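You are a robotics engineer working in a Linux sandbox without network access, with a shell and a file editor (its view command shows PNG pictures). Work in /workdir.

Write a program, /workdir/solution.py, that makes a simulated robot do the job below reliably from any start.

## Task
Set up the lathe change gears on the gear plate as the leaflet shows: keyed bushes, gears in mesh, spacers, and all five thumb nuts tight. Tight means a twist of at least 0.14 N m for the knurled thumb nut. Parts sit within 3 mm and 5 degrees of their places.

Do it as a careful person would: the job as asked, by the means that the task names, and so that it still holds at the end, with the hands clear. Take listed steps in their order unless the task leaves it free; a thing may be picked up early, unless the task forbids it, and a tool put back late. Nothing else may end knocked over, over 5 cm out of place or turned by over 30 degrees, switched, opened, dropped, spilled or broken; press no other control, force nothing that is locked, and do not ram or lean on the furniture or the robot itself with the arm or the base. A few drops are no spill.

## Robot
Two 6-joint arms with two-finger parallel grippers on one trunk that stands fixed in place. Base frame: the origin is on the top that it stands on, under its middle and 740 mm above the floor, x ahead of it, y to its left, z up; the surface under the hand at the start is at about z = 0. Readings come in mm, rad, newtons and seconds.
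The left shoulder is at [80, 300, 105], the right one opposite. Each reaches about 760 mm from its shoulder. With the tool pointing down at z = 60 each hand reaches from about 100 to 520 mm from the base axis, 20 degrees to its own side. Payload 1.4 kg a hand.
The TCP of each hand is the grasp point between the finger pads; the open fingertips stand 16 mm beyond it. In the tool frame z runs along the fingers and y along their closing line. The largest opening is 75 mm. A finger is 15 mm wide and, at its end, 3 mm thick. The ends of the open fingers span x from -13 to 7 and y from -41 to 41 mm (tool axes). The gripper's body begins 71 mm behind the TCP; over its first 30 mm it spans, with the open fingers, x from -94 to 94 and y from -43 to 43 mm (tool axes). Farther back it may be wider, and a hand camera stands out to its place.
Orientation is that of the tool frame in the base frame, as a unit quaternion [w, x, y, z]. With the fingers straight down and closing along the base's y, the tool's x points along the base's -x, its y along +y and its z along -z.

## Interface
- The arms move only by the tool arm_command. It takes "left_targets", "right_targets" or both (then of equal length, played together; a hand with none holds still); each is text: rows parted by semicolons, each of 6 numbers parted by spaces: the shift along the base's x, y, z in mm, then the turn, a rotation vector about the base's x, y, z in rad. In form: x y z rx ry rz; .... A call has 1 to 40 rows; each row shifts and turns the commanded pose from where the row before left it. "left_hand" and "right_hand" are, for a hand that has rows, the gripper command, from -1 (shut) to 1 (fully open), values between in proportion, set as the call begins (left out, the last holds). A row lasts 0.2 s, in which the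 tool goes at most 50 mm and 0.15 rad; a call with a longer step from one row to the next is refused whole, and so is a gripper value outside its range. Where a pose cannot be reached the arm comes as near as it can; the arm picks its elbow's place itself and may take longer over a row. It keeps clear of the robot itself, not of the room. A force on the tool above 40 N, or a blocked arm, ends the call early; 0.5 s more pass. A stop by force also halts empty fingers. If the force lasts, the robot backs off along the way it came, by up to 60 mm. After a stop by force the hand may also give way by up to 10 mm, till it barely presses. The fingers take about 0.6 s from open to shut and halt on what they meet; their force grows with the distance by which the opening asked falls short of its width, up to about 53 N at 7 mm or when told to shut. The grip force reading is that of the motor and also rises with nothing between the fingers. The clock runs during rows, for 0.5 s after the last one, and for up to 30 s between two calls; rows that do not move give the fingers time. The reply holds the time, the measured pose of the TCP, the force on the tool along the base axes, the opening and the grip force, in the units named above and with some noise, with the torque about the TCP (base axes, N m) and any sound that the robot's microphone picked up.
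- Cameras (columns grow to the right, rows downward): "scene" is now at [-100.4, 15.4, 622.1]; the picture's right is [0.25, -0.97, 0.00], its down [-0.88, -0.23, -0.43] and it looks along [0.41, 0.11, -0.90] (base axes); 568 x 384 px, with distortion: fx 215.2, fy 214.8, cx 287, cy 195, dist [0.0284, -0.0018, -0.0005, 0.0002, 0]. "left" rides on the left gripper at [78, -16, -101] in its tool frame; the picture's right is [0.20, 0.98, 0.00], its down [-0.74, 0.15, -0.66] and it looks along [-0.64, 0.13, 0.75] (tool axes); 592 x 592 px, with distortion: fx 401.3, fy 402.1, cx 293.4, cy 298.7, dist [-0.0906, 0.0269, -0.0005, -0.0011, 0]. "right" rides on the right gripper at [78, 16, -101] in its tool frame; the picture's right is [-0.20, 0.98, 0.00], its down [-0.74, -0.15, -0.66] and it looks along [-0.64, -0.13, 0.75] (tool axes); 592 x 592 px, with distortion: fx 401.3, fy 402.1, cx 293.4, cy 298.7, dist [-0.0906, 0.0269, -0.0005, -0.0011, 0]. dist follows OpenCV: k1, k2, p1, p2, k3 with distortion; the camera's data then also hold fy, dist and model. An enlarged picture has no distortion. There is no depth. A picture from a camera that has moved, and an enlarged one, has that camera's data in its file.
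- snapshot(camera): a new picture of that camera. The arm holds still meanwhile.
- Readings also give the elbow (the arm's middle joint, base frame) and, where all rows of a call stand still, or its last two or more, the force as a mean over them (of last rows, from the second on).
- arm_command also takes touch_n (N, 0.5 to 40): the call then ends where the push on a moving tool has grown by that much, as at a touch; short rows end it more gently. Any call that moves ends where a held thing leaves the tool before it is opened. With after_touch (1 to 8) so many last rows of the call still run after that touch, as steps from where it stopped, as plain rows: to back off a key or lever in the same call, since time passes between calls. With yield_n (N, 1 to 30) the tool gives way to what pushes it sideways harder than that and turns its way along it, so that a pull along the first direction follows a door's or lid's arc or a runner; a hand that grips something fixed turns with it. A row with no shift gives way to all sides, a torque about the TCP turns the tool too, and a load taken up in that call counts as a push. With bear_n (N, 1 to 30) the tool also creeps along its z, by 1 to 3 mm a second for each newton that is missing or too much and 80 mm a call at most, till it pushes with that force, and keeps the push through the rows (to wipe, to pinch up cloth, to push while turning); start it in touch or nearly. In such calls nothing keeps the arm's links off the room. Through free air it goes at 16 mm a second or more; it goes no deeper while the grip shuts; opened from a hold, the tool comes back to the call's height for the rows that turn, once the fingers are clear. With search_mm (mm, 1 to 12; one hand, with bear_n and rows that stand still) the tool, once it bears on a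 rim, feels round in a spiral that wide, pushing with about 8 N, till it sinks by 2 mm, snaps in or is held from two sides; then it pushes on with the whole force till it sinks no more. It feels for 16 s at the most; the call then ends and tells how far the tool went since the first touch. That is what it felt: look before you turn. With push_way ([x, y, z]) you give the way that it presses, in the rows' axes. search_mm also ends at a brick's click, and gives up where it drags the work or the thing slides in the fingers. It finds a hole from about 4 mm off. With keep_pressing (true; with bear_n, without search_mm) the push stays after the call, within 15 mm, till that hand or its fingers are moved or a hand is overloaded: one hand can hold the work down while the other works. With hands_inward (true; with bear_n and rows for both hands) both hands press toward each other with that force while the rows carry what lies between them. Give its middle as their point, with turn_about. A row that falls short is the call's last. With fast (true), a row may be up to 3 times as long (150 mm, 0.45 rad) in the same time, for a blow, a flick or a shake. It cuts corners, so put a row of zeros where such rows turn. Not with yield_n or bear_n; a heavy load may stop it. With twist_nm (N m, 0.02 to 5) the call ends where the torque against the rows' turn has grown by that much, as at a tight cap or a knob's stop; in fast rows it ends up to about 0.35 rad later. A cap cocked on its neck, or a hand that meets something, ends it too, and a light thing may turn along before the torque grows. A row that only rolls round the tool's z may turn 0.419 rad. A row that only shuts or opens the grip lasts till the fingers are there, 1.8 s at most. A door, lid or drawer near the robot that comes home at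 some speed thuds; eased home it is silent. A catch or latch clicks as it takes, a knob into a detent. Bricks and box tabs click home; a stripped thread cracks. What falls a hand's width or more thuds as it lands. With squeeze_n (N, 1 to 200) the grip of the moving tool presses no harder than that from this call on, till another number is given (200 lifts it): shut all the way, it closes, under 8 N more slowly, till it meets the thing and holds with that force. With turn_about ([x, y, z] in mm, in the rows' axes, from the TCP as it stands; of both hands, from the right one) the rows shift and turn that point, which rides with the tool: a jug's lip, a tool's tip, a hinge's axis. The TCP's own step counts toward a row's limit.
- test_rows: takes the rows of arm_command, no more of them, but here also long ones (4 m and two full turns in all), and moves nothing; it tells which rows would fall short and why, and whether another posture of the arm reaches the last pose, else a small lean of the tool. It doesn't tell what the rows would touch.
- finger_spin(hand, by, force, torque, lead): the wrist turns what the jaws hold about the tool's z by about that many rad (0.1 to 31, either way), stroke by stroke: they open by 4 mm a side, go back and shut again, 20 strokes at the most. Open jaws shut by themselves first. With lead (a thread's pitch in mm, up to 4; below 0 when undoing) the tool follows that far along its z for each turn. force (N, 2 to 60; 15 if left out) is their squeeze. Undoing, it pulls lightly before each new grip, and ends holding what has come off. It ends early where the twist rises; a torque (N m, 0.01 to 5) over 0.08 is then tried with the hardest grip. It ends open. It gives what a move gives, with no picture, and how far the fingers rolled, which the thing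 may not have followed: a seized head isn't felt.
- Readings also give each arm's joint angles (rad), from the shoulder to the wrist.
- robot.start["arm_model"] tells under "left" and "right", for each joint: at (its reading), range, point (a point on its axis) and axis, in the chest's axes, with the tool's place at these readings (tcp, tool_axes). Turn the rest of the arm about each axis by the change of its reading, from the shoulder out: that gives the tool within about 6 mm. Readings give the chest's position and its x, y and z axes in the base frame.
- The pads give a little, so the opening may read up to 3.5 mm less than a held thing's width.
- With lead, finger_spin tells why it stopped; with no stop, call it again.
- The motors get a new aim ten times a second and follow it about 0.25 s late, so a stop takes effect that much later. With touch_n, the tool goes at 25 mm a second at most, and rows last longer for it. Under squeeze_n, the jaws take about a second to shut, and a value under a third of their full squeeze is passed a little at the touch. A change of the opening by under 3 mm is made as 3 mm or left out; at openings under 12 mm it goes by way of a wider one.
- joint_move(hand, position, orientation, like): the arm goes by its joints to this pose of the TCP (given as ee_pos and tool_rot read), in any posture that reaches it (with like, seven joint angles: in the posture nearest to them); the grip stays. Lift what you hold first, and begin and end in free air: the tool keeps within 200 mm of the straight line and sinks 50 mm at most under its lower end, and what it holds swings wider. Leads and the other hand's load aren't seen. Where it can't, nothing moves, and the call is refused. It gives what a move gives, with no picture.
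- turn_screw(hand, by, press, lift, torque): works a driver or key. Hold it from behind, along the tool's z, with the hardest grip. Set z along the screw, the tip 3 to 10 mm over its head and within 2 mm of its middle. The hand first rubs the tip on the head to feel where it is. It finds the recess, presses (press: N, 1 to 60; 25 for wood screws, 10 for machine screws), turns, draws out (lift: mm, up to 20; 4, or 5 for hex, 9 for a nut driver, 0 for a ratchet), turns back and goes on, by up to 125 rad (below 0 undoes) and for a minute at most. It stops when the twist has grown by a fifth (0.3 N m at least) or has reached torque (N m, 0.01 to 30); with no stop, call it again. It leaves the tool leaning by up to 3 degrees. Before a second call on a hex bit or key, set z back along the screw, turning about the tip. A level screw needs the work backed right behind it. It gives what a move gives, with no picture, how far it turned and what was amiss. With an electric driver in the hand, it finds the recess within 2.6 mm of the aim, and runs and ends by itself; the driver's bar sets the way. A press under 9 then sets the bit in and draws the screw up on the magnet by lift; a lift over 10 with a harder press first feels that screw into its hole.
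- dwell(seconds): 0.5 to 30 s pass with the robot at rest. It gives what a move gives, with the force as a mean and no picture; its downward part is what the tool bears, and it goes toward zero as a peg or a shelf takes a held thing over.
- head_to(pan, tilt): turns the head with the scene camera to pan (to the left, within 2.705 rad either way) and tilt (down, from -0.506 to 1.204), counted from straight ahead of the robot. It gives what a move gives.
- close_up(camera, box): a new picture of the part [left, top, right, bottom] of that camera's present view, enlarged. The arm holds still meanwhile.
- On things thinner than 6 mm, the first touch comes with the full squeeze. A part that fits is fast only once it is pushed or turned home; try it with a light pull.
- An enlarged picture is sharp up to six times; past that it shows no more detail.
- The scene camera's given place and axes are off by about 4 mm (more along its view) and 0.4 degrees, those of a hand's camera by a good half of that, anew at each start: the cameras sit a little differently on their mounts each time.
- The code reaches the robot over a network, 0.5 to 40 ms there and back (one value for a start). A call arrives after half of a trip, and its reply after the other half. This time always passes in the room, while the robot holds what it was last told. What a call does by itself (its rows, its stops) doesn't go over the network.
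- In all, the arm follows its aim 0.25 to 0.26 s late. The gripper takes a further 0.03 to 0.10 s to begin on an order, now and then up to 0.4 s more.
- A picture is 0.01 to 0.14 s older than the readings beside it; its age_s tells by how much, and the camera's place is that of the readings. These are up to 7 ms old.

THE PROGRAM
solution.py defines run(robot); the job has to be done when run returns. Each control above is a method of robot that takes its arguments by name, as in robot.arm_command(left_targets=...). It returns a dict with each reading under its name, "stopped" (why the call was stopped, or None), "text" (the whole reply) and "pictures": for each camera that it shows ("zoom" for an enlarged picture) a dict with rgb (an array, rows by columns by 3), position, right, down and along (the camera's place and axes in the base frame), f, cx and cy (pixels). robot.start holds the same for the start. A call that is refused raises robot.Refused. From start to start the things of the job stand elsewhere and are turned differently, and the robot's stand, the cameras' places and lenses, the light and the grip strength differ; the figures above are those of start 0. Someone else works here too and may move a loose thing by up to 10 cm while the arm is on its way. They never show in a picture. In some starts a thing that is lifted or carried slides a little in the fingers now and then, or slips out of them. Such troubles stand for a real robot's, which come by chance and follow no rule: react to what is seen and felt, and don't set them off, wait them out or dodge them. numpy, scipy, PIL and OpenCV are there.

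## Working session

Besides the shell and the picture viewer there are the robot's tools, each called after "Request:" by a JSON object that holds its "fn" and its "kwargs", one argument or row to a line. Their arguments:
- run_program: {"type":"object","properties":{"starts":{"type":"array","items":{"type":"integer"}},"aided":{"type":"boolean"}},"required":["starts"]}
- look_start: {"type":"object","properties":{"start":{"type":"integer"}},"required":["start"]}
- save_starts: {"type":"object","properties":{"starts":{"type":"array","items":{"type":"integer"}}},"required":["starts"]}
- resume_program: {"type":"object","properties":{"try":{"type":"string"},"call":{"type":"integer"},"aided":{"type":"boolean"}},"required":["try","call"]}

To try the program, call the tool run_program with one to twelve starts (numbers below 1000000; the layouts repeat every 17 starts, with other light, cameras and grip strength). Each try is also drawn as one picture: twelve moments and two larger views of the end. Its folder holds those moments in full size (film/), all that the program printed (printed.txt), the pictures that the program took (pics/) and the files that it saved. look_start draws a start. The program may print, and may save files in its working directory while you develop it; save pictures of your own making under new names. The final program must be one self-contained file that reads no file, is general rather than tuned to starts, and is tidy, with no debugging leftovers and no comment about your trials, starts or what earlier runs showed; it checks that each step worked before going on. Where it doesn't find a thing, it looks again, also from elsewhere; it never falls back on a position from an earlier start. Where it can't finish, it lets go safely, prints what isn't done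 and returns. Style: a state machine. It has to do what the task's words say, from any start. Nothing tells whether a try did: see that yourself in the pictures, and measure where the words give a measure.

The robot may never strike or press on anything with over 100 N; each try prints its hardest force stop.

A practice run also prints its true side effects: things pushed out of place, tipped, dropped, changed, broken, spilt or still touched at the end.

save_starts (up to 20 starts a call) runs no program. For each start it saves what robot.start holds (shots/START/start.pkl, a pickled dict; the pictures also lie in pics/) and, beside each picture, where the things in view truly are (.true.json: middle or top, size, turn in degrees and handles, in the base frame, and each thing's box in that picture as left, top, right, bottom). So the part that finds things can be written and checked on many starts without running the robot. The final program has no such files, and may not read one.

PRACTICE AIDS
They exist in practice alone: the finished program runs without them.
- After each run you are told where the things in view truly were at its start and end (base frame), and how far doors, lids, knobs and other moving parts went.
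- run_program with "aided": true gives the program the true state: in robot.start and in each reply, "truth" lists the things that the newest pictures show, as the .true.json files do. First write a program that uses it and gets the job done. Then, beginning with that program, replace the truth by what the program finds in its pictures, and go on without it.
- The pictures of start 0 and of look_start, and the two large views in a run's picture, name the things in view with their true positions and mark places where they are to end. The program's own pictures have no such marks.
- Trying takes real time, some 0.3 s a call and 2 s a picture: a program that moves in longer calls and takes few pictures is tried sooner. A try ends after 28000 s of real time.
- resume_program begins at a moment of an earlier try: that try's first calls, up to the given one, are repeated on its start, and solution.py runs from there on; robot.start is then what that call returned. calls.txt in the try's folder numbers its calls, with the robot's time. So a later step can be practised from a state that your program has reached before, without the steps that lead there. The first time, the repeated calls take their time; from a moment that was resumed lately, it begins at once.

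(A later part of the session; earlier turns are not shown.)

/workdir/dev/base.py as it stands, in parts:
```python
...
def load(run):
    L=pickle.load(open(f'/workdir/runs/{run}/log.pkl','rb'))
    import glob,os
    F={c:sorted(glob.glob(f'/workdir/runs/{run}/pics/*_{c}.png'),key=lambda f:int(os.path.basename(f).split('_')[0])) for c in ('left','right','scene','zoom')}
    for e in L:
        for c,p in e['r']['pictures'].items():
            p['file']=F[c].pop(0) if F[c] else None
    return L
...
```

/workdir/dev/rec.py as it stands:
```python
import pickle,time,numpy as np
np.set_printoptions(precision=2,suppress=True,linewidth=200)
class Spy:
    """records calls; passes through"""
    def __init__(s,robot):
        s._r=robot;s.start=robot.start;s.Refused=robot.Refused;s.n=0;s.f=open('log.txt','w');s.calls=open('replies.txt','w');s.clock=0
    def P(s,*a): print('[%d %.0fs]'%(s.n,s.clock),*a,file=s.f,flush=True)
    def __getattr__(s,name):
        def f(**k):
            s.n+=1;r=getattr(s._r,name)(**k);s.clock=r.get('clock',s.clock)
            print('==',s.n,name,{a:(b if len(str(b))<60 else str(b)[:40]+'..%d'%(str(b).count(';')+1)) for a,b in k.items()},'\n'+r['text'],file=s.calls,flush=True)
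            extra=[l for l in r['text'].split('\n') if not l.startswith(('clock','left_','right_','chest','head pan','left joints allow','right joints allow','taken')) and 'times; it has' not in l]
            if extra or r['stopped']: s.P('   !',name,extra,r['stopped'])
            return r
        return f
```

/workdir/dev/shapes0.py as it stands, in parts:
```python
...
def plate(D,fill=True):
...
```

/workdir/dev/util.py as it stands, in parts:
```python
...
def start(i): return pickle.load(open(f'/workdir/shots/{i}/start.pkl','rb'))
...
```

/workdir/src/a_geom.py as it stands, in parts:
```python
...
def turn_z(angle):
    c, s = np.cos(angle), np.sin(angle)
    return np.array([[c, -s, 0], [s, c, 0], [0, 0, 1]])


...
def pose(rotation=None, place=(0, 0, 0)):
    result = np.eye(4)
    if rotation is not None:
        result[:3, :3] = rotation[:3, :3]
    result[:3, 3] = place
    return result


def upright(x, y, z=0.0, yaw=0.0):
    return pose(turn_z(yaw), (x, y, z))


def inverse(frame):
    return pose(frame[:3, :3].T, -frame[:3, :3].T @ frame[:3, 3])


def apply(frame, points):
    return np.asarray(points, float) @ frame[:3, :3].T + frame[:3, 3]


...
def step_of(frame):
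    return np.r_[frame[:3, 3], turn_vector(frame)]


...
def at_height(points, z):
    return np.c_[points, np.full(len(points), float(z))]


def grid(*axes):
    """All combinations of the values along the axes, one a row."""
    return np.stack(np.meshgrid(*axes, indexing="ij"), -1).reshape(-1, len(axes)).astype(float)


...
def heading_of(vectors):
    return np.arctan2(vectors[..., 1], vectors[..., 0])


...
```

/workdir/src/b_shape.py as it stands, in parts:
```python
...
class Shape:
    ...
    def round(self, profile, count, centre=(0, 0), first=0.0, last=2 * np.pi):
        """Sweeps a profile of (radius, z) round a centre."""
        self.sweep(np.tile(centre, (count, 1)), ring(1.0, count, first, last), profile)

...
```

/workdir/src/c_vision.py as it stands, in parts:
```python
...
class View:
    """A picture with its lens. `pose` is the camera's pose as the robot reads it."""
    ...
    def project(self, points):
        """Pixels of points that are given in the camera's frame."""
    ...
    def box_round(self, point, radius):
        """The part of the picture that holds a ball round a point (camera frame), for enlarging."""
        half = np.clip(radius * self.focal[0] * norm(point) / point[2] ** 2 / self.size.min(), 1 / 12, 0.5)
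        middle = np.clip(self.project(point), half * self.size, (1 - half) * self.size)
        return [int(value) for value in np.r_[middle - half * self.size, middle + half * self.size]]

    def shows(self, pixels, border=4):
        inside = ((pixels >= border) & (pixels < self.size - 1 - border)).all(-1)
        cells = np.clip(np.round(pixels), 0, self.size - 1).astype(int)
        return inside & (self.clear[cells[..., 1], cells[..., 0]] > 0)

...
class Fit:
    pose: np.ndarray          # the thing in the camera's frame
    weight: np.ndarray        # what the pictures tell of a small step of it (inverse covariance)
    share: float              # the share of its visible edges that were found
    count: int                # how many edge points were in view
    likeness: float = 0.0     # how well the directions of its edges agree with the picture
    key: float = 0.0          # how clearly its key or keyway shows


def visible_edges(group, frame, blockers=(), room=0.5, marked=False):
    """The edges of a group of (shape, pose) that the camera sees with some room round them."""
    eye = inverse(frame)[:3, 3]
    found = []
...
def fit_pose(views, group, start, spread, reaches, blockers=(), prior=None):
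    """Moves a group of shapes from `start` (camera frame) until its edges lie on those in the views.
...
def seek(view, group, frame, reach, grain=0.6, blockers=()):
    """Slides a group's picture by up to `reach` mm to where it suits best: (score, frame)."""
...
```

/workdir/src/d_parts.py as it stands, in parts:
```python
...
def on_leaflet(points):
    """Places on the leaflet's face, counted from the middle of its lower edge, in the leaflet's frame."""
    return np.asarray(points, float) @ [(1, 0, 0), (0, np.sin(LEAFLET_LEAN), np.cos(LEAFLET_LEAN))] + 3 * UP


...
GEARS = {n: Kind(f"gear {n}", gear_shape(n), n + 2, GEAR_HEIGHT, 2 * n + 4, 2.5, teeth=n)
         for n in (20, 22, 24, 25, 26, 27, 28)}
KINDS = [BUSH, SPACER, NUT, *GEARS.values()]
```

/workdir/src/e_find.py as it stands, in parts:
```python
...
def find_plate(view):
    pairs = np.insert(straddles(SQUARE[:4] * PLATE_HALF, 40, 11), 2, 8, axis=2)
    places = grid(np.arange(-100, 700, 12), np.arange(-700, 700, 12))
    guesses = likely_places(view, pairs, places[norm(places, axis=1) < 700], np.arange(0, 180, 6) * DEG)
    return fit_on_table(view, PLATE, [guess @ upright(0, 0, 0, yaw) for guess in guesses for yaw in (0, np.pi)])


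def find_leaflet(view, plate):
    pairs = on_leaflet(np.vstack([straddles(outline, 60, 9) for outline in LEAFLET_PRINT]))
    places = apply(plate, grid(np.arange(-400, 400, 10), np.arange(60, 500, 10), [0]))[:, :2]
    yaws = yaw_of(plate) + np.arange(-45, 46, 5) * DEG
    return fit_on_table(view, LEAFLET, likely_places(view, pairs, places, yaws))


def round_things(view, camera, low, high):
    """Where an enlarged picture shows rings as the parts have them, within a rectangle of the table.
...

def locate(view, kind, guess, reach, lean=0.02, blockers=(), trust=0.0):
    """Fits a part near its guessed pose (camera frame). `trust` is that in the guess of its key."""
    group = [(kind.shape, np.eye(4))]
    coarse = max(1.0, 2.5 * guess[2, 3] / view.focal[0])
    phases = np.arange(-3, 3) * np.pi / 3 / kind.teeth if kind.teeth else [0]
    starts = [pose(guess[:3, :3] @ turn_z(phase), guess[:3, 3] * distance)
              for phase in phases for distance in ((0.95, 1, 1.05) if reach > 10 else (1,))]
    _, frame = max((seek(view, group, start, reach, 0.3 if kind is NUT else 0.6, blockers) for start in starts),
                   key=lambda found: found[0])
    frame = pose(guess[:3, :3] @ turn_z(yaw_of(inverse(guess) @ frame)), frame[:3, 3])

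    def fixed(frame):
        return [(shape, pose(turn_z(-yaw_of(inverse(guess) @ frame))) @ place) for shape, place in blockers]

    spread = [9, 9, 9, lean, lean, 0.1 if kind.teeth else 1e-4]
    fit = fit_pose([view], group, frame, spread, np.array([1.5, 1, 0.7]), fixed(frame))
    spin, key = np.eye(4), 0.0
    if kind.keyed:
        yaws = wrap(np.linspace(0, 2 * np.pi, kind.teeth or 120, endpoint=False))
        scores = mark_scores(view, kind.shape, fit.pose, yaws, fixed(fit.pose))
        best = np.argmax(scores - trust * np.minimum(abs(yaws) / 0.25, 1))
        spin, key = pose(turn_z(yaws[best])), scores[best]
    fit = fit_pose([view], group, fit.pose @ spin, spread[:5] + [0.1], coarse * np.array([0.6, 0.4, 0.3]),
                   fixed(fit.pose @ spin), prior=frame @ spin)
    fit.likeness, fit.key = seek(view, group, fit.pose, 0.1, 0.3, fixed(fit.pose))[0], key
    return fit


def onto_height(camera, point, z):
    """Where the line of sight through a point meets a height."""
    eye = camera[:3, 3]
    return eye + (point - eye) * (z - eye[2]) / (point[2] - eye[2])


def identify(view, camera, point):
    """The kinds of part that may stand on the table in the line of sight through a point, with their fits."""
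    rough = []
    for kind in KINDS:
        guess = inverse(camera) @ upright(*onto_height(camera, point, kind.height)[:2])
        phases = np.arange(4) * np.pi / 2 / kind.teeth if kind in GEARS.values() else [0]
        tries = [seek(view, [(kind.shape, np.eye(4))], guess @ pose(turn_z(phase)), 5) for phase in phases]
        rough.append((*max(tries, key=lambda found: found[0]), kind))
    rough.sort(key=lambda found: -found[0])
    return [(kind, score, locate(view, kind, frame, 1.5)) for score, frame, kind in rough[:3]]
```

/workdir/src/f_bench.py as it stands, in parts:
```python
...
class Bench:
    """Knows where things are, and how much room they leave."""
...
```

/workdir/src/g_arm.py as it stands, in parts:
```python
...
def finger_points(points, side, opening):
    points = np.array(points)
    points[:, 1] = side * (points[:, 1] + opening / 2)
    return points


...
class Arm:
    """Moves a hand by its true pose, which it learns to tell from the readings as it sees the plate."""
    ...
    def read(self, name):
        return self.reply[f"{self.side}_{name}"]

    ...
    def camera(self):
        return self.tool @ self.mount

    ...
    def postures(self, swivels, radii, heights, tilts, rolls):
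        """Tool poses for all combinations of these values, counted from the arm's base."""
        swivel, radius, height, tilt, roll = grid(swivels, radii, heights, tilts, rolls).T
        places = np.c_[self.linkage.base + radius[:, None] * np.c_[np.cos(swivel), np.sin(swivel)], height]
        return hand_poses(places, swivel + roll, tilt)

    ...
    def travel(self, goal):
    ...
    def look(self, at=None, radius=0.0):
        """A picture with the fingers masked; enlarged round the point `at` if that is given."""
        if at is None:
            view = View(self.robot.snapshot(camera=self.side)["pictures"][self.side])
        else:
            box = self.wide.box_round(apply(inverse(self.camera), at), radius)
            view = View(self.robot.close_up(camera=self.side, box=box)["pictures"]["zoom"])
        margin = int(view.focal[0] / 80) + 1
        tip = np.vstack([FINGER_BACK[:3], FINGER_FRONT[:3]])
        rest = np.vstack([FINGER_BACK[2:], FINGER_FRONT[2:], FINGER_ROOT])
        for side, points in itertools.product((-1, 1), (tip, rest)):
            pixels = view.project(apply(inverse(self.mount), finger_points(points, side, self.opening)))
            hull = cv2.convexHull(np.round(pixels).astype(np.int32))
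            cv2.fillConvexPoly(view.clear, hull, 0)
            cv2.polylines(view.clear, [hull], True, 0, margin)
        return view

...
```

```bash
cd /workdir; python3 - <<'E'
s=open('src/e_find.py').read()
s=s.replace('''def locate(view, kind, guess, reach, lean=0.02, blockers=(), trust=0.0):
    """Fits a part near its guessed pose (camera frame). `trust` is that in the guess of its key."""''','''def locate(view, kind, guess, reach, lean=0.02, blockers=(), trust=0.0, rise=9.0):
    """Fits a part near its guessed pose (camera frame).

    `reach`, `rise` and `lean` say how far off the guess may be, `trust` how sure that of its key is.
    """''')
s=s.replace("spread = [9, 9, 9, lean,","spread = [9, 9, rise, lean,")
a=s.index('def identify')
s=s[:a]+'''def identify(view, camera, point):
    """The kind of part that best suits the line of sight through a point near the table, and its fit."""
    rough = []
    for kind in KINDS:
        guess = inverse(camera) @ upright(*onto_height(camera, point, kind.height)[:2])
        phases = np.arange(4) * np.pi / 2 / kind.teeth if kind in GEARS.values() else [0]
        tries = [seek(view, [(kind.shape, np.eye(4))], guess @ pose(turn_z(phase)), 5) for phase in phases]
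        rough.append((*max(tries, key=lambda found: found[0]), kind))
    rough.sort(key=lambda found: -found[0])
    return max(((kind, locate(view, kind, frame, 1.5, rise=1.5)) for _, frame, kind in rough[:5]),
               key=lambda found: found[1].merit)
'''
open('src/e_find.py','w').write(s)
s=open('src/c_vision.py').read()
s=s.replace('''    key: float = 0.0          # how clearly its key or keyway shows
''','''    key: float = 0.0          # how clearly its key or keyway shows

    @property
    def merit(self):
        return self.share + self.likeness
''')
s=s.replace('''    def shows(self, pixels''','''    def cover(self, points, margin=1):
        """Marks as hidden what lies behind the body that these points (camera frame) span."""
        if points[:, 2].max() > 1:
            hull = cv2.convexHull(np.round(self.project(points)).astype(np.int32))
            cv2.fillConvexPoly(self.clear, hull, 0)
            cv2.polylines(self.clear, [hull], True, 0, margin)

    def shows(self, pixels''')
open('src/c_vision.py','w').write(s)
s=open('src/g_arm.py').read()
s=s.replace('''            pixels = view.project(apply(inverse(self.mount), finger_points(points, side, self.opening)))
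            hull = cv2.convexHull(np.round(pixels).astype(np.int32))
            cv2.fillConvexPoly(view.clear, hull, 0)
            cv2.polylines(view.clear, [hull], True, 0, margin)
''','''            view.cover(apply(inverse(self.mount), finger_points(points, side, self.opening)), margin)
''')
open('src/g_arm.py','w').write(s)
E
cat > src/h_head.py <<'E'
from g_arm import *
# ---------------------------------------------------------------- the head


class Head:
    """The scene camera."""

    def __init__(self, robot, bench):
        self.robot, self.bench = robot, bench
        self.wide = View(robot.start["pictures"]["scene"])

    def turn(self, pan, tilt=1.2):
        self.robot.head_to(pan=float(np.clip(pan, -2.7, 2.7)), tilt=tilt)
        self.wide = View(self.robot.snapshot(camera="scene")["pictures"]["scene"])

    def sees(self, point):
        seen = apply(inverse(self.wide.pose), point)
        return seen[2] > 0 and self.wide.shows(self.wide.project(seen), 35)

    def look(self, at, radius):
        box = self.wide.box_round(apply(inverse(self.wide.pose), at), radius)
        return View(self.robot.close_up(camera="scene", box=box)["pictures"]["zoom"])
E
cat > solution.py <<'E'
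import sys; sys.path[:0]=['/workdir/dev','/workdir/src']
from h_head import *
from rec import *
def run(robot):
    r=Spy(robot);P=r.P
    b=Bench();b.arms=[Arm(r,s,b) for s in('left','right')];h=Head(r,b)
    f=find_plate(h.wide);b.plate=h.wide.pose@f.pose
    if b.plate[:2,1]@(b.plate[:2,3])<0 and b.plate[0,1]<0: b.plate=b.plate@upright(0,0,0,np.pi);P('flipped')
    g=find_leaflet(h.wide,b.plate);b.leaflet=h.wide.pose@g.pose
    P(f.share,g.share,step_of(b.plate),step_of(b.leaflet))
    for a,s in zip(b.arms,(1,-1)):
        a.travel(a.postures([s*2.2],[280],[130],[0],[0])[0])
    out={'plate':b.plate,'leaflet':b.leaflet,'readings':[a.reply for a in b.arms],'tiles':[]}
    def keep(v): return dict(rgb=v.rgb,f=v.focal[0],fy=v.focal[1],cx=v.centre[0]+.5,cy=v.centre[1]+.5,dist=v.dist,right=v.pose[:3,0],down=v.pose[:3,1],along=v.pose[:3,2],position=v.pose[:3,3])
    h.turn(heading_of(b.plate[:2,3]+(100,0)),1.1)
    out['wide']=keep(h.wide)
    out['pz']=keep(h.look(b.plate[:3,3],170));out['lz']=keep(h.look(apply(b.leaflet,on_leaflet([0,150])),260))
    ij=grid(np.arange(-5,6),np.arange(-5,6));S=at_height(ij@[(200,0),(100,173)],0)
    S=S[np.argsort(norm(S,axis=1))];S=S[norm(S,axis=1)<560]+b.plate[:3,3]
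    later=[]
    for s in S:
        if h.sees(s): out['tiles'].append((s,keep(h.look(s,145))))
        else: later.append(s)
    for pan in (1.7,-1.7):
        h.turn(pan)
        for s in later+[np.array([-100,0,0])]:
            if h.sees(s): out['tiles'].append((s,keep(h.look(s,145))))
    pickle.dump(out,open('out.pkl','wb'))
E
```

```text
(no output)
```

Request:
{"fn": "run_program", "kwargs": {
  "starts": [2,3,4,7,9,10,13,16]
}}

```text
start 2: the program ran to its end; ended at 19 s after 43 calls; force stops 0; side effects: none; picture: runs/015_start2/film.png
truly, at the start (base frame, mm): keyed bush middle [490.0, -434.0, 14.0], turned -59.0 degrees; change gear middle [140.0, 168.0, 6.0], turned -45.0 degrees; gear spacer middle [809.0, -327.0, 6.0], turned -53.0 degrees; keyed bush middle [521.0, -241.0, 14.0], turned -98.0 degrees; change gear middle [104.0, -27.0, 6.0], turned -13.0 degrees; gear spacer middle [723.0, -389.0, 6.0], turned -175.0 degrees; change gear middle [205.0, -208.0, 6.0], turned 7.0 degrees; change gear middle [146.0, -123.0, 6.0], turned -47.0 degrees; keyed bush middle [295.0, -248.0, 14.0], turned 142.0 degrees; change gear middle [10.0, 158.0, 6.0], turned 131.0 degrees; change gear middle [224.0, 45.0, 6.0], turned 40.0 degrees; keyed bush middle [649.0, -516.0, 14.0], turned 67.0 degrees; change gear middle [308.0, 198.0, 6.0], turned -141.0 degrees; gear spacer middle [634.0, -231.0, 6.0], turned 110.0 degrees; knurled thumb nut middle [383.0, -16.0, 8.0], turned -165.0 degrees; knurled thumb nut middle [622.0, -376.0, 8.0], turned 17.0 degrees
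truly, at the end (base frame, mm): keyed bush middle [490.0, -434.0, 14.0], turned -59.0 degrees; keyed bush middle [521.0, -241.0, 14.0], turned -98.0 degrees; change gear middle [104.0, -27.0, 6.0], turned -13.0 degrees; keyed bush middle [372.0, -505.0, 14.0], turned -91.0 degrees; change gear middle [205.0, -208.0, 6.0], turned 7.0 degrees; change gear middle [146.0, -123.0, 6.0], turned -47.0 degrees; keyed bush middle [295.0, -248.0, 14.0], turned 142.0 degrees; change gear middle [224.0, 45.0, 6.0], turned 40.0 degrees; keyed bush middle [649.0, -516.0, 14.0], turned 67.0 degrees; gear spacer middle [634.0, -231.0, 6.0], turned 110.0 degrees; knurled thumb nut middle [383.0, -16.0, 8.0], turned -165.0 degrees; knurled thumb nut middle [622.0, -376.0, 8.0], turned 17.0 degrees; knurled thumb nut middle [443.0, -44.0, 8.0], turned 174.0 degrees; knurled thumb nut middle [559.0, -146.0, 8.0], turned -65.0 degrees; knurled thumb nut middle [477.0, -301.0, 8.0], turned 15.0 degrees

start 3: the program ran to its end; ended at 19 s after 42 calls; force stops 0; side effects: none; picture: runs/015_start3/film.png
truly, at the start (base frame, mm): keyed bush middle [525.0, -108.0, 14.0], turned -72.0 degrees; change gear middle [-95.0, 56.0, 6.0], turned 114.0 degrees; gear spacer middle [715.0, -283.0, 6.0], turned 25.0 degrees; keyed bush middle [540.0, -337.0, 14.0], turned -29.0 degrees; change gear middle [117.0, -162.0, 6.0], turned 47.0 degrees; gear spacer middle [498.0, -419.0, 6.0], turned 132.0 degrees; change gear middle [47.0, 155.0, 6.0], turned 28.0 degrees; change gear middle [392.0, -101.0, 6.0], turned 163.0 degrees; keyed bush middle [334.0, -381.0, 14.0], turned 114.0 degrees; change gear middle [325.0, -39.0, 6.0], turned 75.0 degrees; change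 gear middle [287.0, 167.0, 6.0], turned -77.0 degrees; keyed bush middle [672.0, -381.0, 14.0], turned -150.0 degrees; change gear middle [160.0, 7.0, 6.0], turned -145.0 degrees; gear spacer middle [500.0, -155.0, 6.0], turned -137.0 degrees; knurled thumb nut middle [462.0, -56.0, 8.0], turned 135.0 degrees; knurled thumb nut middle [181.0, -220.0, 8.0], turned 165.0 degrees
truly, at the end (base frame, mm): change gear middle [-95.0, 56.0, 6.0], turned 114.0 degrees; change gear middle [117.0, -162.0, 6.0], turned 47.0 degrees; keyed bush middle [321.0, -475.0, 14.0], turned 79.0 degrees; change gear middle [392.0, -101.0, 6.0], turned 163.0 degrees; keyed bush middle [334.0, -381.0, 14.0], turned 114.0 degrees; change gear middle [325.0, -39.0, 6.0], turned 75.0 degrees; change gear middle [160.0, 7.0, 6.0], turned -145.0 degrees; knurled thumb nut middle [181.0, -220.0, 8.0], turned 165.0 degrees

start 4: the program ran to its end; ended at 18 s after 43 calls; force stops 0; side effects: none; picture: runs/015_start4/film.png
truly, at the start (base frame, mm): keyed bush middle [51.0, 60.0, 14.0], turned -170.0 degrees; change gear middle [750.0, 365.0, 6.0], turned 174.0 degrees; gear spacer middle [164.0, 196.0, 6.0], turned -114.0 degrees; keyed bush middle [366.0, 74.0, 14.0], turned 146.0 degrees; change gear middle [570.0, 353.0, 6.0], turned -3.0 degrees; gear spacer middle [409.0, 137.0, 6.0], turned 98.0 degrees; keyed bush middle [195.0, 273.0, 14.0], turned 60.0 degrees; change gear middle [620.0, 185.0, 6.0], turned -100.0 degrees; change gear middle [300.0, 323.0, 6.0], turned 77.0 degrees; keyed bush middle [203.0, 11.0, 14.0], turned -152.0 degrees; change gear middle [429.0, 532.0, 6.0], turned -111.0 degrees; change gear middle [372.0, 403.0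, 6.0], turned 3.0 degrees; keyed bush middle [178.0, 74.0, 14.0], turned -23.0 degrees; change gear middle [692.0, 533.0, 6.0], turned 54.0 degrees; gear spacer middle [146.0, -199.0, 6.0], turned -14.0 degrees; knurled thumb nut middle [17.0, -80.0, 8.0], turned -108.0 degrees
truly, at the end (base frame, mm): keyed bush middle [51.0, 60.0, 14.0], turned -170.0 degrees; change gear middle [750.0, 365.0, 6.0], turned 174.0 degrees; keyed bush middle [366.0, 74.0, 14.0], turned 146.0 degrees; change gear middle [570.0, 353.0, 6.0], turned -3.0 degrees; gear spacer middle [409.0, 137.0, 6.0], turned 98.0 degrees; change gear middle [300.0, 323.0, 6.0], turned 77.0 degrees; keyed bush middle [203.0, 11.0, 14.0], turned -152.0 degrees; change gear middle [429.0, 532.0, 6.0], turned -111.0 degrees; change gear middle [372.0, 403.0, 6.0], turned 3.0 degrees; keyed bush middle [178.0, 74.0, 14.0], turned -23.0 degrees; gear spacer middle [146.0, -199.0, 6.0], turned -14.0 degrees; knurled thumb nut middle [17.0, -80.0, 8.0], turned -108.0 degrees; knurled thumb nut middle [57.0, -163.0, 8.0], turned 109.0 degrees; knurled thumb nut middle [-84.0, -104.0, 8.0], turned 91.0 degrees

start 7: the program ran to its end; ended at 18 s after 43 calls; force stops 0; side effects: none; picture: runs/015_start7/film.png
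truly, at the start (base frame, mm): keyed bush middle [607.0, -427.0, 14.0], turned 177.0 degrees; change gear middle [-26.0, 358.0, 6.0], turned -97.0 degrees; gear spacer middle [265.0, -253.0, 6.0], turned -98.0 degrees; change gear middle [131.0, 116.0, 6.0], turned 37.0 degrees; gear spacer middle [700.0, -244.0, 6.0], turned -69.0 degrees; keyed bush middle [361.0, -59.0, 14.0], turned -126.0 degrees; change gear middle [201.0, 319.0, 6.0], turned 117.0 degrees; change gear middle [109.0, -151.0, 6.0], turned 98.0 degrees; change gear middle [-114.0, 186.0, 6.0], turned 165.0 degrees; change gear middle [212.0, 60.0, 6.0], turned -175.0 degrees; keyed bush middle [307.0, -303.0, 14.0], turned 76.0 degrees; change gear middle [331.0, 207.0, 6.0], turned -124.0 degrees; gear spacer middle [491.0, -476.0, 6.0], turned -48.0 degrees; knurled thumb nut middle [342.0, -338.0, 8.0], turned 33.0 degrees; knurled thumb nut middle [199.0, -239.0, 8.0], turned -100.0 degrees; knurled thumb nut middle [493.0, -283.0, 8.0], turned 36.0 degrees
truly, at the end (base frame, mm): gear spacer middle [265.0, -253.0, 6.0], turned -98.0 degrees; keyed bush middle [361.0, -59.0, 14.0], turned -126.0 degrees; change gear middle [109.0, -151.0, 6.0], turned 98.0 degrees; keyed bush middle [336.0, -544.0, 14.0], turned 32.0 degrees; change gear middle [212.0, 60.0, 6.0], turned -175.0 degrees; keyed bush middle [307.0, -303.0, 14.0], turned 76.0 degrees; change gear middle [331.0, 207.0, 6.0], turned -124.0 degrees; gear spacer middle [491.0, -476.0, 6.0], turned -48.0 degrees; knurled thumb nut middle [342.0, -338.0, 8.0], turned 33.0 degrees; knurled thumb nut middle [199.0, -239.0, 8.0], turned -100.0 degrees

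start 9: the program ran to its end; ended at 17 s after 43 calls; force stops 0; side effects: none; picture: runs/015_start9/film.png
truly, at the start (base frame, mm): keyed bush middle [187.0, -43.0, 14.0], turned -92.0 degrees; change gear middle [357.0, 468.0, 6.0], turned -109.0 degrees; gear spacer middle [373.0, 72.0, 6.0], turned 146.0 degrees; keyed bush middle [-105.0, 31.0, 14.0], turned -66.0 degrees; change gear middle [634.0, 200.0, 6.0], turned -172.0 degrees; gear spacer middle [307.0, 318.0, 6.0], turned 128.0 degrees; keyed bush middle [152.0, 4.0, 14.0], turned -57.0 degrees; change gear middle [466.0, 126.0, 6.0], turned 43.0 degrees; change gear middle [509.0, 254.0, 6.0], turned 146.0 degrees; keyed bush middle [267.0, -137.0, 14.0], turned -173.0 degrees; change gear middle [614.0, 608.0, 6.0], turned -53.0 degrees; change gear middle [702.0, 384.0, 6.0], turned -29.0 degrees; keyed bush middle [56.0, -161.0, 14.0], turned 43.0 degrees; change gear middle [393.0, 385.0, 6.0], turned 156.0 degrees; gear spacer middle [69.0, 125.0, 6.0], turned 113.0 degrees; knurled thumb nut middle [436.0, 64.0, 8.0], turned 171.0 degrees
truly, at the end (base frame, mm): keyed bush middle [187.0, -43.0, 14.0], turned -92.0 degrees; change gear middle [357.0, 468.0, 6.0], turned -109.0 degrees; gear spacer middle [373.0, 72.0, 6.0], turned 146.0 degrees; keyed bush middle [-105.0, 31.0, 14.0], turned -66.0 degrees; change gear middle [634.0, 200.0, 6.0], turned -172.0 degrees; gear spacer middle [307.0, 318.0, 6.0], turned 128.0 degrees; keyed bush middle [152.0, 4.0, 14.0], turned -57.0 degrees; change gear middle [466.0, 126.0, 6.0], turned 43.0 degrees; change gear middle [509.0, 254.0, 6.0], turned 146.0 degrees; keyed bush middle [267.0, -137.0, 14.0],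 turned -173.0 degrees; change gear middle [614.0, 608.0, 6.0], turned -53.0 degrees; change gear middle [702.0, 384.0, 6.0], turned -29.0 degrees; keyed bush middle [56.0, -161.0, 14.0], turned 43.0 degrees; change gear middle [393.0, 385.0, 6.0], turned 156.0 degrees; gear spacer middle [69.0, 125.0, 6.0], turned 113.0 degrees; knurled thumb nut middle [436.0, 64.0, 8.0], turned 171.0 degrees

start 10: the program ran to its end; ended at 18 s after 42 calls; force stops 0; side effects: none; picture: runs/015_start10/film.png
truly, at the start (base frame, mm): keyed bush middle [467.0, -317.0, 14.0], turned -150.0 degrees; change gear middle [102.0, 164.0, 6.0], turned 145.0 degrees; gear spacer middle [415.0, -337.0, 6.0], turned 142.0 degrees; keyed bush middle [505.0, -541.0, 14.0], turned -138.0 degrees; change gear middle [165.0, 230.0, 6.0], turned 7.0 degrees; gear spacer middle [542.0, -277.0, 6.0], turned 35.0 degrees; keyed bush middle [307.0, -303.0, 14.0], turned -20.0 degrees; change gear middle [104.0, -43.0, 6.0], turned -165.0 degrees; change gear middle [55.0, 90.0, 6.0], turned -90.0 degrees; keyed bush middle [611.0, -426.0, 14.0], turned 44.0 degrees; change gear middle [233.0, 100.0, 6.0], turned -107.0 degrees; change gear middle [361.0, -43.0, 6.0], turned 128.0 degrees; keyed bush middle [648.0, -490.0, 14.0], turned 163.0 degrees; change gear middle [407.0, -144.0, 6.0], turned -121.0 degrees; gear spacer middle [587.0, -599.0, 6.0], turned 154.0 degrees; knurled thumb nut middle [632.0, -225.0, 8.0], turned -48.0 degrees
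truly, at the end (base frame, mm): gear spacer middle [415.0, -337.0, 6.0], turned 142.0 degrees; keyed bush middle [307.0, -303.0, 14.0], turned -20.0 degrees; change gear middle [104.0, -43.0, 6.0], turned -165.0 degrees; change gear middle [361.0, -43.0, 6.0], turned 128.0 degrees; change gear middle [407.0, -144.0, 6.0], turned -121.0 degrees; knurled thumb nut middle [239.0, -283.0, 8.0], turned 40.0 degrees; knurled thumb nut middle [451.0, -485.0, 8.0], turned 49.0 degrees

start 13: the program ran to its end; ended at 18 s after 44 calls; force stops 0; side effects: none; picture: runs/015_start13/film.png
truly, at the start (base frame, mm): keyed bush middle [355.0, 91.0, 14.0], turned -122.0 degrees; change gear middle [637.0, 380.0, 6.0], turned 124.0 degrees; gear spacer middle [7.0, -187.0, 6.0], turned -6.0 degrees; keyed bush middle [23.0, 104.0, 14.0], turned -151.0 degrees; change gear middle [720.0, 432.0, 6.0], turned -135.0 degrees; keyed bush middle [120.0, 117.0, 14.0], turned 86.0 degrees; change gear middle [431.0, 135.0, 6.0], turned 112.0 degrees; change gear middle [558.0, 284.0, 6.0], turned -118.0 degrees; keyed bush middle [240.0, 284.0, 14.0], turned -29.0 degrees; change gear middle [502.0, 381.0, 6.0], turned -24.0 degrees; change gear middle [617.0, 192.0, 6.0], turned -15.0 degrees; keyed bush middle [71.0, -127.0, 14.0], turned 156.0 degrees; change gear middle [678.0, 256.0, 6.0], turned -143.0 degrees; gear spacer middle [299.0, 17.0, 6.0], turned -84.0 degrees; knurled thumb nut middle [245.0, -76.0, 8.0], turned -56.0 degrees; knurled thumb nut middle [145.0, 232.0, 8.0], turned -148.0 degrees
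truly, at the end (base frame, mm): change gear middle [637.0, 380.0, 6.0], turned 124.0 degrees; gear spacer middle [7.0, -187.0, 6.0], turned -6.0 degrees; change gear middle [720.0, 432.0, 6.0], turned -135.0 degrees; gear spacer middle [-88.0, -41.0, 6.0], turned -180.0 degrees; change gear middle [431.0, 135.0, 6.0], turned 112.0 degrees; change gear middle [558.0, 284.0, 6.0], turned -118.0 degrees; change gear middle [502.0, 381.0, 6.0], turned -24.0 degrees; change gear middle [617.0, 192.0, 6.0], turned -15.0 degrees; keyed bush middle [71.0, -127.0, 14.0], turned 156.0 degrees; change gear middle [678.0, 256.0, 6.0], turned -143.0 degrees; gear spacer middle [299.0, 17.0, 6.0], turned -84.0 degrees; knurled thumb nut middle [245.0, -76.0, 8.0], turned -56.0 degrees; knurled thumb nut middle [202.0, -148.0, 8.0], turned 61.0 degrees; knurled thumb nut middle [133.0, -112.0, 8.0], turned -19.0 degrees

start 16: the program ran to its end; ended at 18 s after 44 calls; force stops 0; side effects: none; picture: runs/015_start16/film.png
truly, at the start (base frame, mm): keyed bush middle [434.0, 136.0, 14.0], turned -144.0 degrees; change gear middle [543.0, 338.0, 6.0], turned -5.0 degrees; gear spacer middle [160.0, -119.0, 6.0], turned 5.0 degrees; keyed bush middle [180.0, -5.0, 14.0], turned -170.0 degrees; change gear middle [489.0, 400.0, 6.0], turned 44.0 degrees; gear spacer middle [-12.0, -105.0, 6.0], turned 12.0 degrees; keyed bush middle [305.0, 301.0, 14.0], turned 97.0 degrees; change gear middle [499.0, 187.0, 6.0], turned 33.0 degrees; change gear middle [704.0, 443.0, 6.0], turned -153.0 degrees; keyed bush middle [169.0, 173.0, 14.0], turned 52.0 degrees; change gear middle [536.0, 467.0, 6.0], turned -97.0 degrees; change gear middle [348.0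, 446.0, 6.0], turned -122.0 degrees; keyed bush middle [143.0, 244.0, 14.0], turned -34.0 degrees; gear spacer middle [316.0, 3.0, 6.0], turned 139.0 degrees; knurled thumb nut middle [131.0, 49.0, 8.0], turned 49.0 degrees; knurled thumb nut middle [79.0, -27.0, 8.0], turned -115.0 degrees
truly, at the end (base frame, mm): keyed bush middle [434.0, 136.0, 14.0], turned -144.0 degrees; change gear middle [543.0, 338.0, 6.0], turned -5.0 degrees; gear spacer middle [160.0, -119.0, 6.0], turned 5.0 degrees; keyed bush middle [180.0, -5.0, 14.0], turned -170.0 degrees; change gear middle [489.0, 400.0, 6.0], turned 44.0 degrees; gear spacer middle [-12.0, -105.0, 6.0], turned 12.0 degrees; change gear middle [499.0, 187.0, 6.0], turned 33.0 degrees; change gear middle [704.0, 443.0, 6.0], turned -153.0 degrees; change gear middle [536.0, 467.0, 6.0], turned -97.0 degrees; change gear middle [348.0, 446.0, 6.0], turned -122.0 degrees; gear spacer middle [316.0, 3.0, 6.0], turned 139.0 degrees; knurled thumb nut middle [131.0, 49.0, 8.0], turned 49.0 degrees; knurled thumb nut middle [79.0, -27.0, 8.0], turned -115.0 degrees; knurled thumb nut middle [387.0, 43.0, 8.0], turned 178.0 degrees; knurled thumb nut middle [-53.0, -142.0, 8.0], turned -83.0 degrees
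```

```bash
cd /workdir; cat runs/015_start*/log.txt | cut -c1-150; cat > dev/n2.py <<'E'
from util import *
from g_arm import *
import collections
class R: pass
res={}
for i in map(int,sys.argv[1:]):
    o=pickle.load(open(f'/workdir/runs/015_start{i}/out.pkl','rb'));t=time.time()
    v=View(o['pz']);fl=[]
    for yaw in (0,np.pi):
        g=inverse(v.pose)@o['plate']@upright(0,0,0,yaw)
        f=fit_pose([v],[(PLATE,I)],g,[20,20,.1,1e-4,1e-4,.2],[9,7,5,3,2,1.5,1]);fl.append(f.share)
    found=[];nc=0
    for s,p in o['tiles']:
        v=View(p);back=inverse(v.pose)
        v.cover(apply(back@o['leaflet'],on_leaflet(LEAFLET_FACE)),5)
        for row in round_things(v,v.pose,s[:2]-170,s[:2]+170):
            if (abs(apply(inverse(o['plate']),row[1:])[:2])<PLATE_HALF+3).all() or row[0]<.45: continue
            if any(norm(row[1:3]-q[2][:2])<22 and q[1].merit>1.3 for q in found): continue
            k,f=identify(v,v.pose,row[1:]);nc+=1;found.append((k,f,(v.pose@f.pose)[:3,3],row[0]))
    found.sort(key=lambda q:-q[1].merit*min(1,q[1].count/100));keep=[]
    for q in found:
        if not any(norm(q[2][:2]-u[2][:2])<q[0].radius+u[0].radius for u in keep): keep.append(q)
    print('layout',i,'flip',np.array(fl),nc,'%.0fs'%(time.time()-t),dict(collections.Counter(q[0].name.split()[-1] for q in keep[:20])))
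    print('   ','; '.join('%s %.2f/%.2f/%d/%.2f (%d,%d)'%(q[0].name.split()[-1],q[1].merit,q[1].share,q[1].count,q[3],*q[2][:2]) for q in keep[15:23]),flush=True)
    pickle.dump([(q[0].name,q[1].merit,q[2]) for q in keep],open(f'/workdir/tmp/parts{i}.pkl','wb'))
E
cd dev; export OMP_NUM_THREADS=1 OPENBLAS_NUM_THREADS=1; (python3 n2.py 2 3 4 7 > ../tmp/o1 & python3 n2.py 9 10 13 16 > ../tmp/o2; wait); cat ../tmp/o1 ../tmp/o2
```

```text
[0 0s] 0.7032163742690059 0.7934131736526946 [ 299.89 -177.37   -0.04    0.      0.     -0.79] [484.4  -32.16   0.03   0.     0.    -0.8 ]
[0 0s] 0.7093023255813954 0.6554878048780488 [325.2  187.39   0.09   0.     0.    -2.36] [414.85 -11.13   0.04   0.     0.    -2.4 ]
[0 0s] 0.6805755395683454 0.7339181286549707 [321.11 178.48   0.04   0.    -0.    -2.35] [407.1   -7.08   0.01   0.    -0.    -2.37]
[0 0s] 0.7162576687116564 0.8067484662576687 [ 343.28 -145.47   -0.01   -0.      0.     -0.79] [565.98 -50.14   0.04   0.     0.    -0.63]
[0 0s] 0.6767676767676768 0.8489208633093526 [ 311.75 -172.59    0.      0.      0.     -0.79] [510.27  -6.56   0.06  -0.     0.    -0.78]
[0 0s] 0.7238372093023255 0.7865497076023392 [319.03 187.58   0.04   0.     0.    -2.35] [427.39 -16.62   0.06   0.     0.    -2.32]
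[0 0s] 0.6086956521739131 0.5424354243542435 [ 242.89 -113.66    0.19   -0.     -0.     -0.79] [471.98 -70.15   0.16  -0.    -0.    -0.77]
[0 0s] 0.679136690647482 0.7251461988304093 [324.78 188.07   0.03   0.     0.    -2.35] [450.01 -23.93   0.02   0.     0.    -2.33]
layout 2 flip [0.79 0.53] 39 23s {'spacer': 3, 'bush': 5, '20': 1, '28': 1, '27': 1, '26': 1, 'nut': 5, '22': 1, '25': 1, '24': 1}
    25 1.34/0.86/404/0.59 (106,-34); 24 1.34/0.86/381/0.68 (207,-215); nut 1.32/0.78/138/0.89 (475,-306); nut 1.31/0.79/149/0.83 (442,-51); nut 1.13/0.65/147/0.75 (383,-23); spacer 0.82/0.51/155/0.48 (775,-602); bush 0.80/0.50/146/0.46 (-17,-37); spacer 0.70/0.52/153/0.58 (857,-619)
layout 3 flip [0.76 0.5 ] 33 21s {'spacer': 3, '22': 1, '27': 1, '20': 1, 'bush': 5, '28': 1, '24': 1, '26': 1, '25': 1, 'nut': 5}
    bush 1.31/0.62/240/0.84 (683,-382); nut 1.30/0.77/146/0.88 (189,-219); nut 1.23/0.72/145/0.90 (637,-464); nut 1.03/0.59/150/0.74 (553,-464); nut 1.02/0.56/149/0.79 (469,-55); spacer 0.58/0.37/168/0.49 (119,-344); spacer 0.42/0.25/167/0.48 (44,-212)
layout 4 flip [0.86 0.59] 31 23s {'spacer': 3, 'bush': 5, '28': 1, '26': 1, '25': 1, 'nut': 5, '20': 1, '22': 1, '27': 1, '24': 1}
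    bush 1.32/0.70/205/0.57 (48,57); nut 1.31/0.75/145/0.96 (141,248); 22 1.31/0.87/346/0.71 (750,366); 27 1.29/0.85/402/0.67 (692,535); 24 1.17/0.72/374/0.70 (617,184); nut 0.59/0.37/145/0.48 (110,343); bush 0.55/0.33/225/0.47 (33,25)
layout 7 flip [0.4  0.29] 45 28s {'spacer': 3, '22': 1, '20': 1, '28': 1, '27': 1, '26': 1, 'bush': 5, '24': 1, '25': 1, 'nut': 5}
    nut 1.31/0.77/149/0.92 (202,-251); nut 1.28/0.73/146/0.97 (506,-353); nut 1.27/0.72/147/0.92 (501,-297); nut 1.26/0.72/147/0.95 (346,-351); bush 1.25/0.59/233/0.90 (145,-401); spacer 0.80/0.46/151/0.50 (749,-601); spacer 0.68/0.45/162/0.45 (117,349); bush 0.61/0.30/245/0.57 (758,-504)
layout 9 flip [0.86 0.65] 32 20s {'spacer': 3, 'bush': 5, 'nut': 5, '27': 1, '22': 1, '28': 1, '24': 1, '25': 1, '26': 1, '20': 1}
    25 1.32/0.84/376/0.69 (642,203); 26 1.31/0.84/400/0.66 (515,256); nut 1.29/0.72/147/0.98 (181,54); 20 1.27/0.83/315/0.78 (617,610); nut 1.17/0.68/145/0.78 (166,-307); nut 0.66/0.40/146/0.46 (117,341); bush 0.52/0.28/236/0.47 (39,27)
layout 10 flip [0.81 0.52] 32 21s {'spacer': 3, '22': 1, '20': 1, '28': 1, 'bush': 5, '26': 1, 'nut': 5, '25': 1, '27': 1, '24': 1}
    27 1.36/0.89/422/0.67 (401,-145); nut 1.35/0.79/146/0.98 (483,-235); nut 1.32/0.78/148/0.89 (233,-283); 24 1.31/0.87/395/0.73 (98,-44); nut 1.26/0.77/146/0.77 (441,-482); bush 0.60/0.38/227/0.49 (107,-338); nut 0.53/0.36/145/0.48 (530,255)
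layout 13 flip [0.81 0.51] 27 18s {'spacer': 3, 'bush': 5, 'nut': 5, '24': 1, '28': 1, '20': 1, '25': 1, '22': 1, '27': 1, '26': 1}
    25 1.32/0.86/379/0.72 (730,432); 22 1.32/0.86/350/0.60 (646,380); 27 1.31/0.84/413/0.72 (686,255); 26 1.31/0.83/401/0.67 (564,283); nut 1.31/0.76/147/0.94 (149,232); nut 0.60/0.36/148/0.47 (117,347)
layout 16 flip [0.8  0.55] 44 30s {'spacer': 3, 'bush': 5, 'nut': 5, '28': 1, '25': 1, '20': 1, '22': 1, '27': 1, '24': 1, '26': 1}
    20 1.32/0.84/323/0.82 (535,458); 22 1.31/0.84/348/0.60 (545,331); 27 1.27/0.82/413/0.77 (373,548); 24 1.23/0.82/370/0.70 (501,179); 26 1.23/0.81/387/0.68 (705,436); spacer 0.79/0.51/156/0.45 (3,-31); bush 0.74/0.37/214/0.47 (-203,-193); bush 0.63/0.41/248/0.47 (108,325)
```

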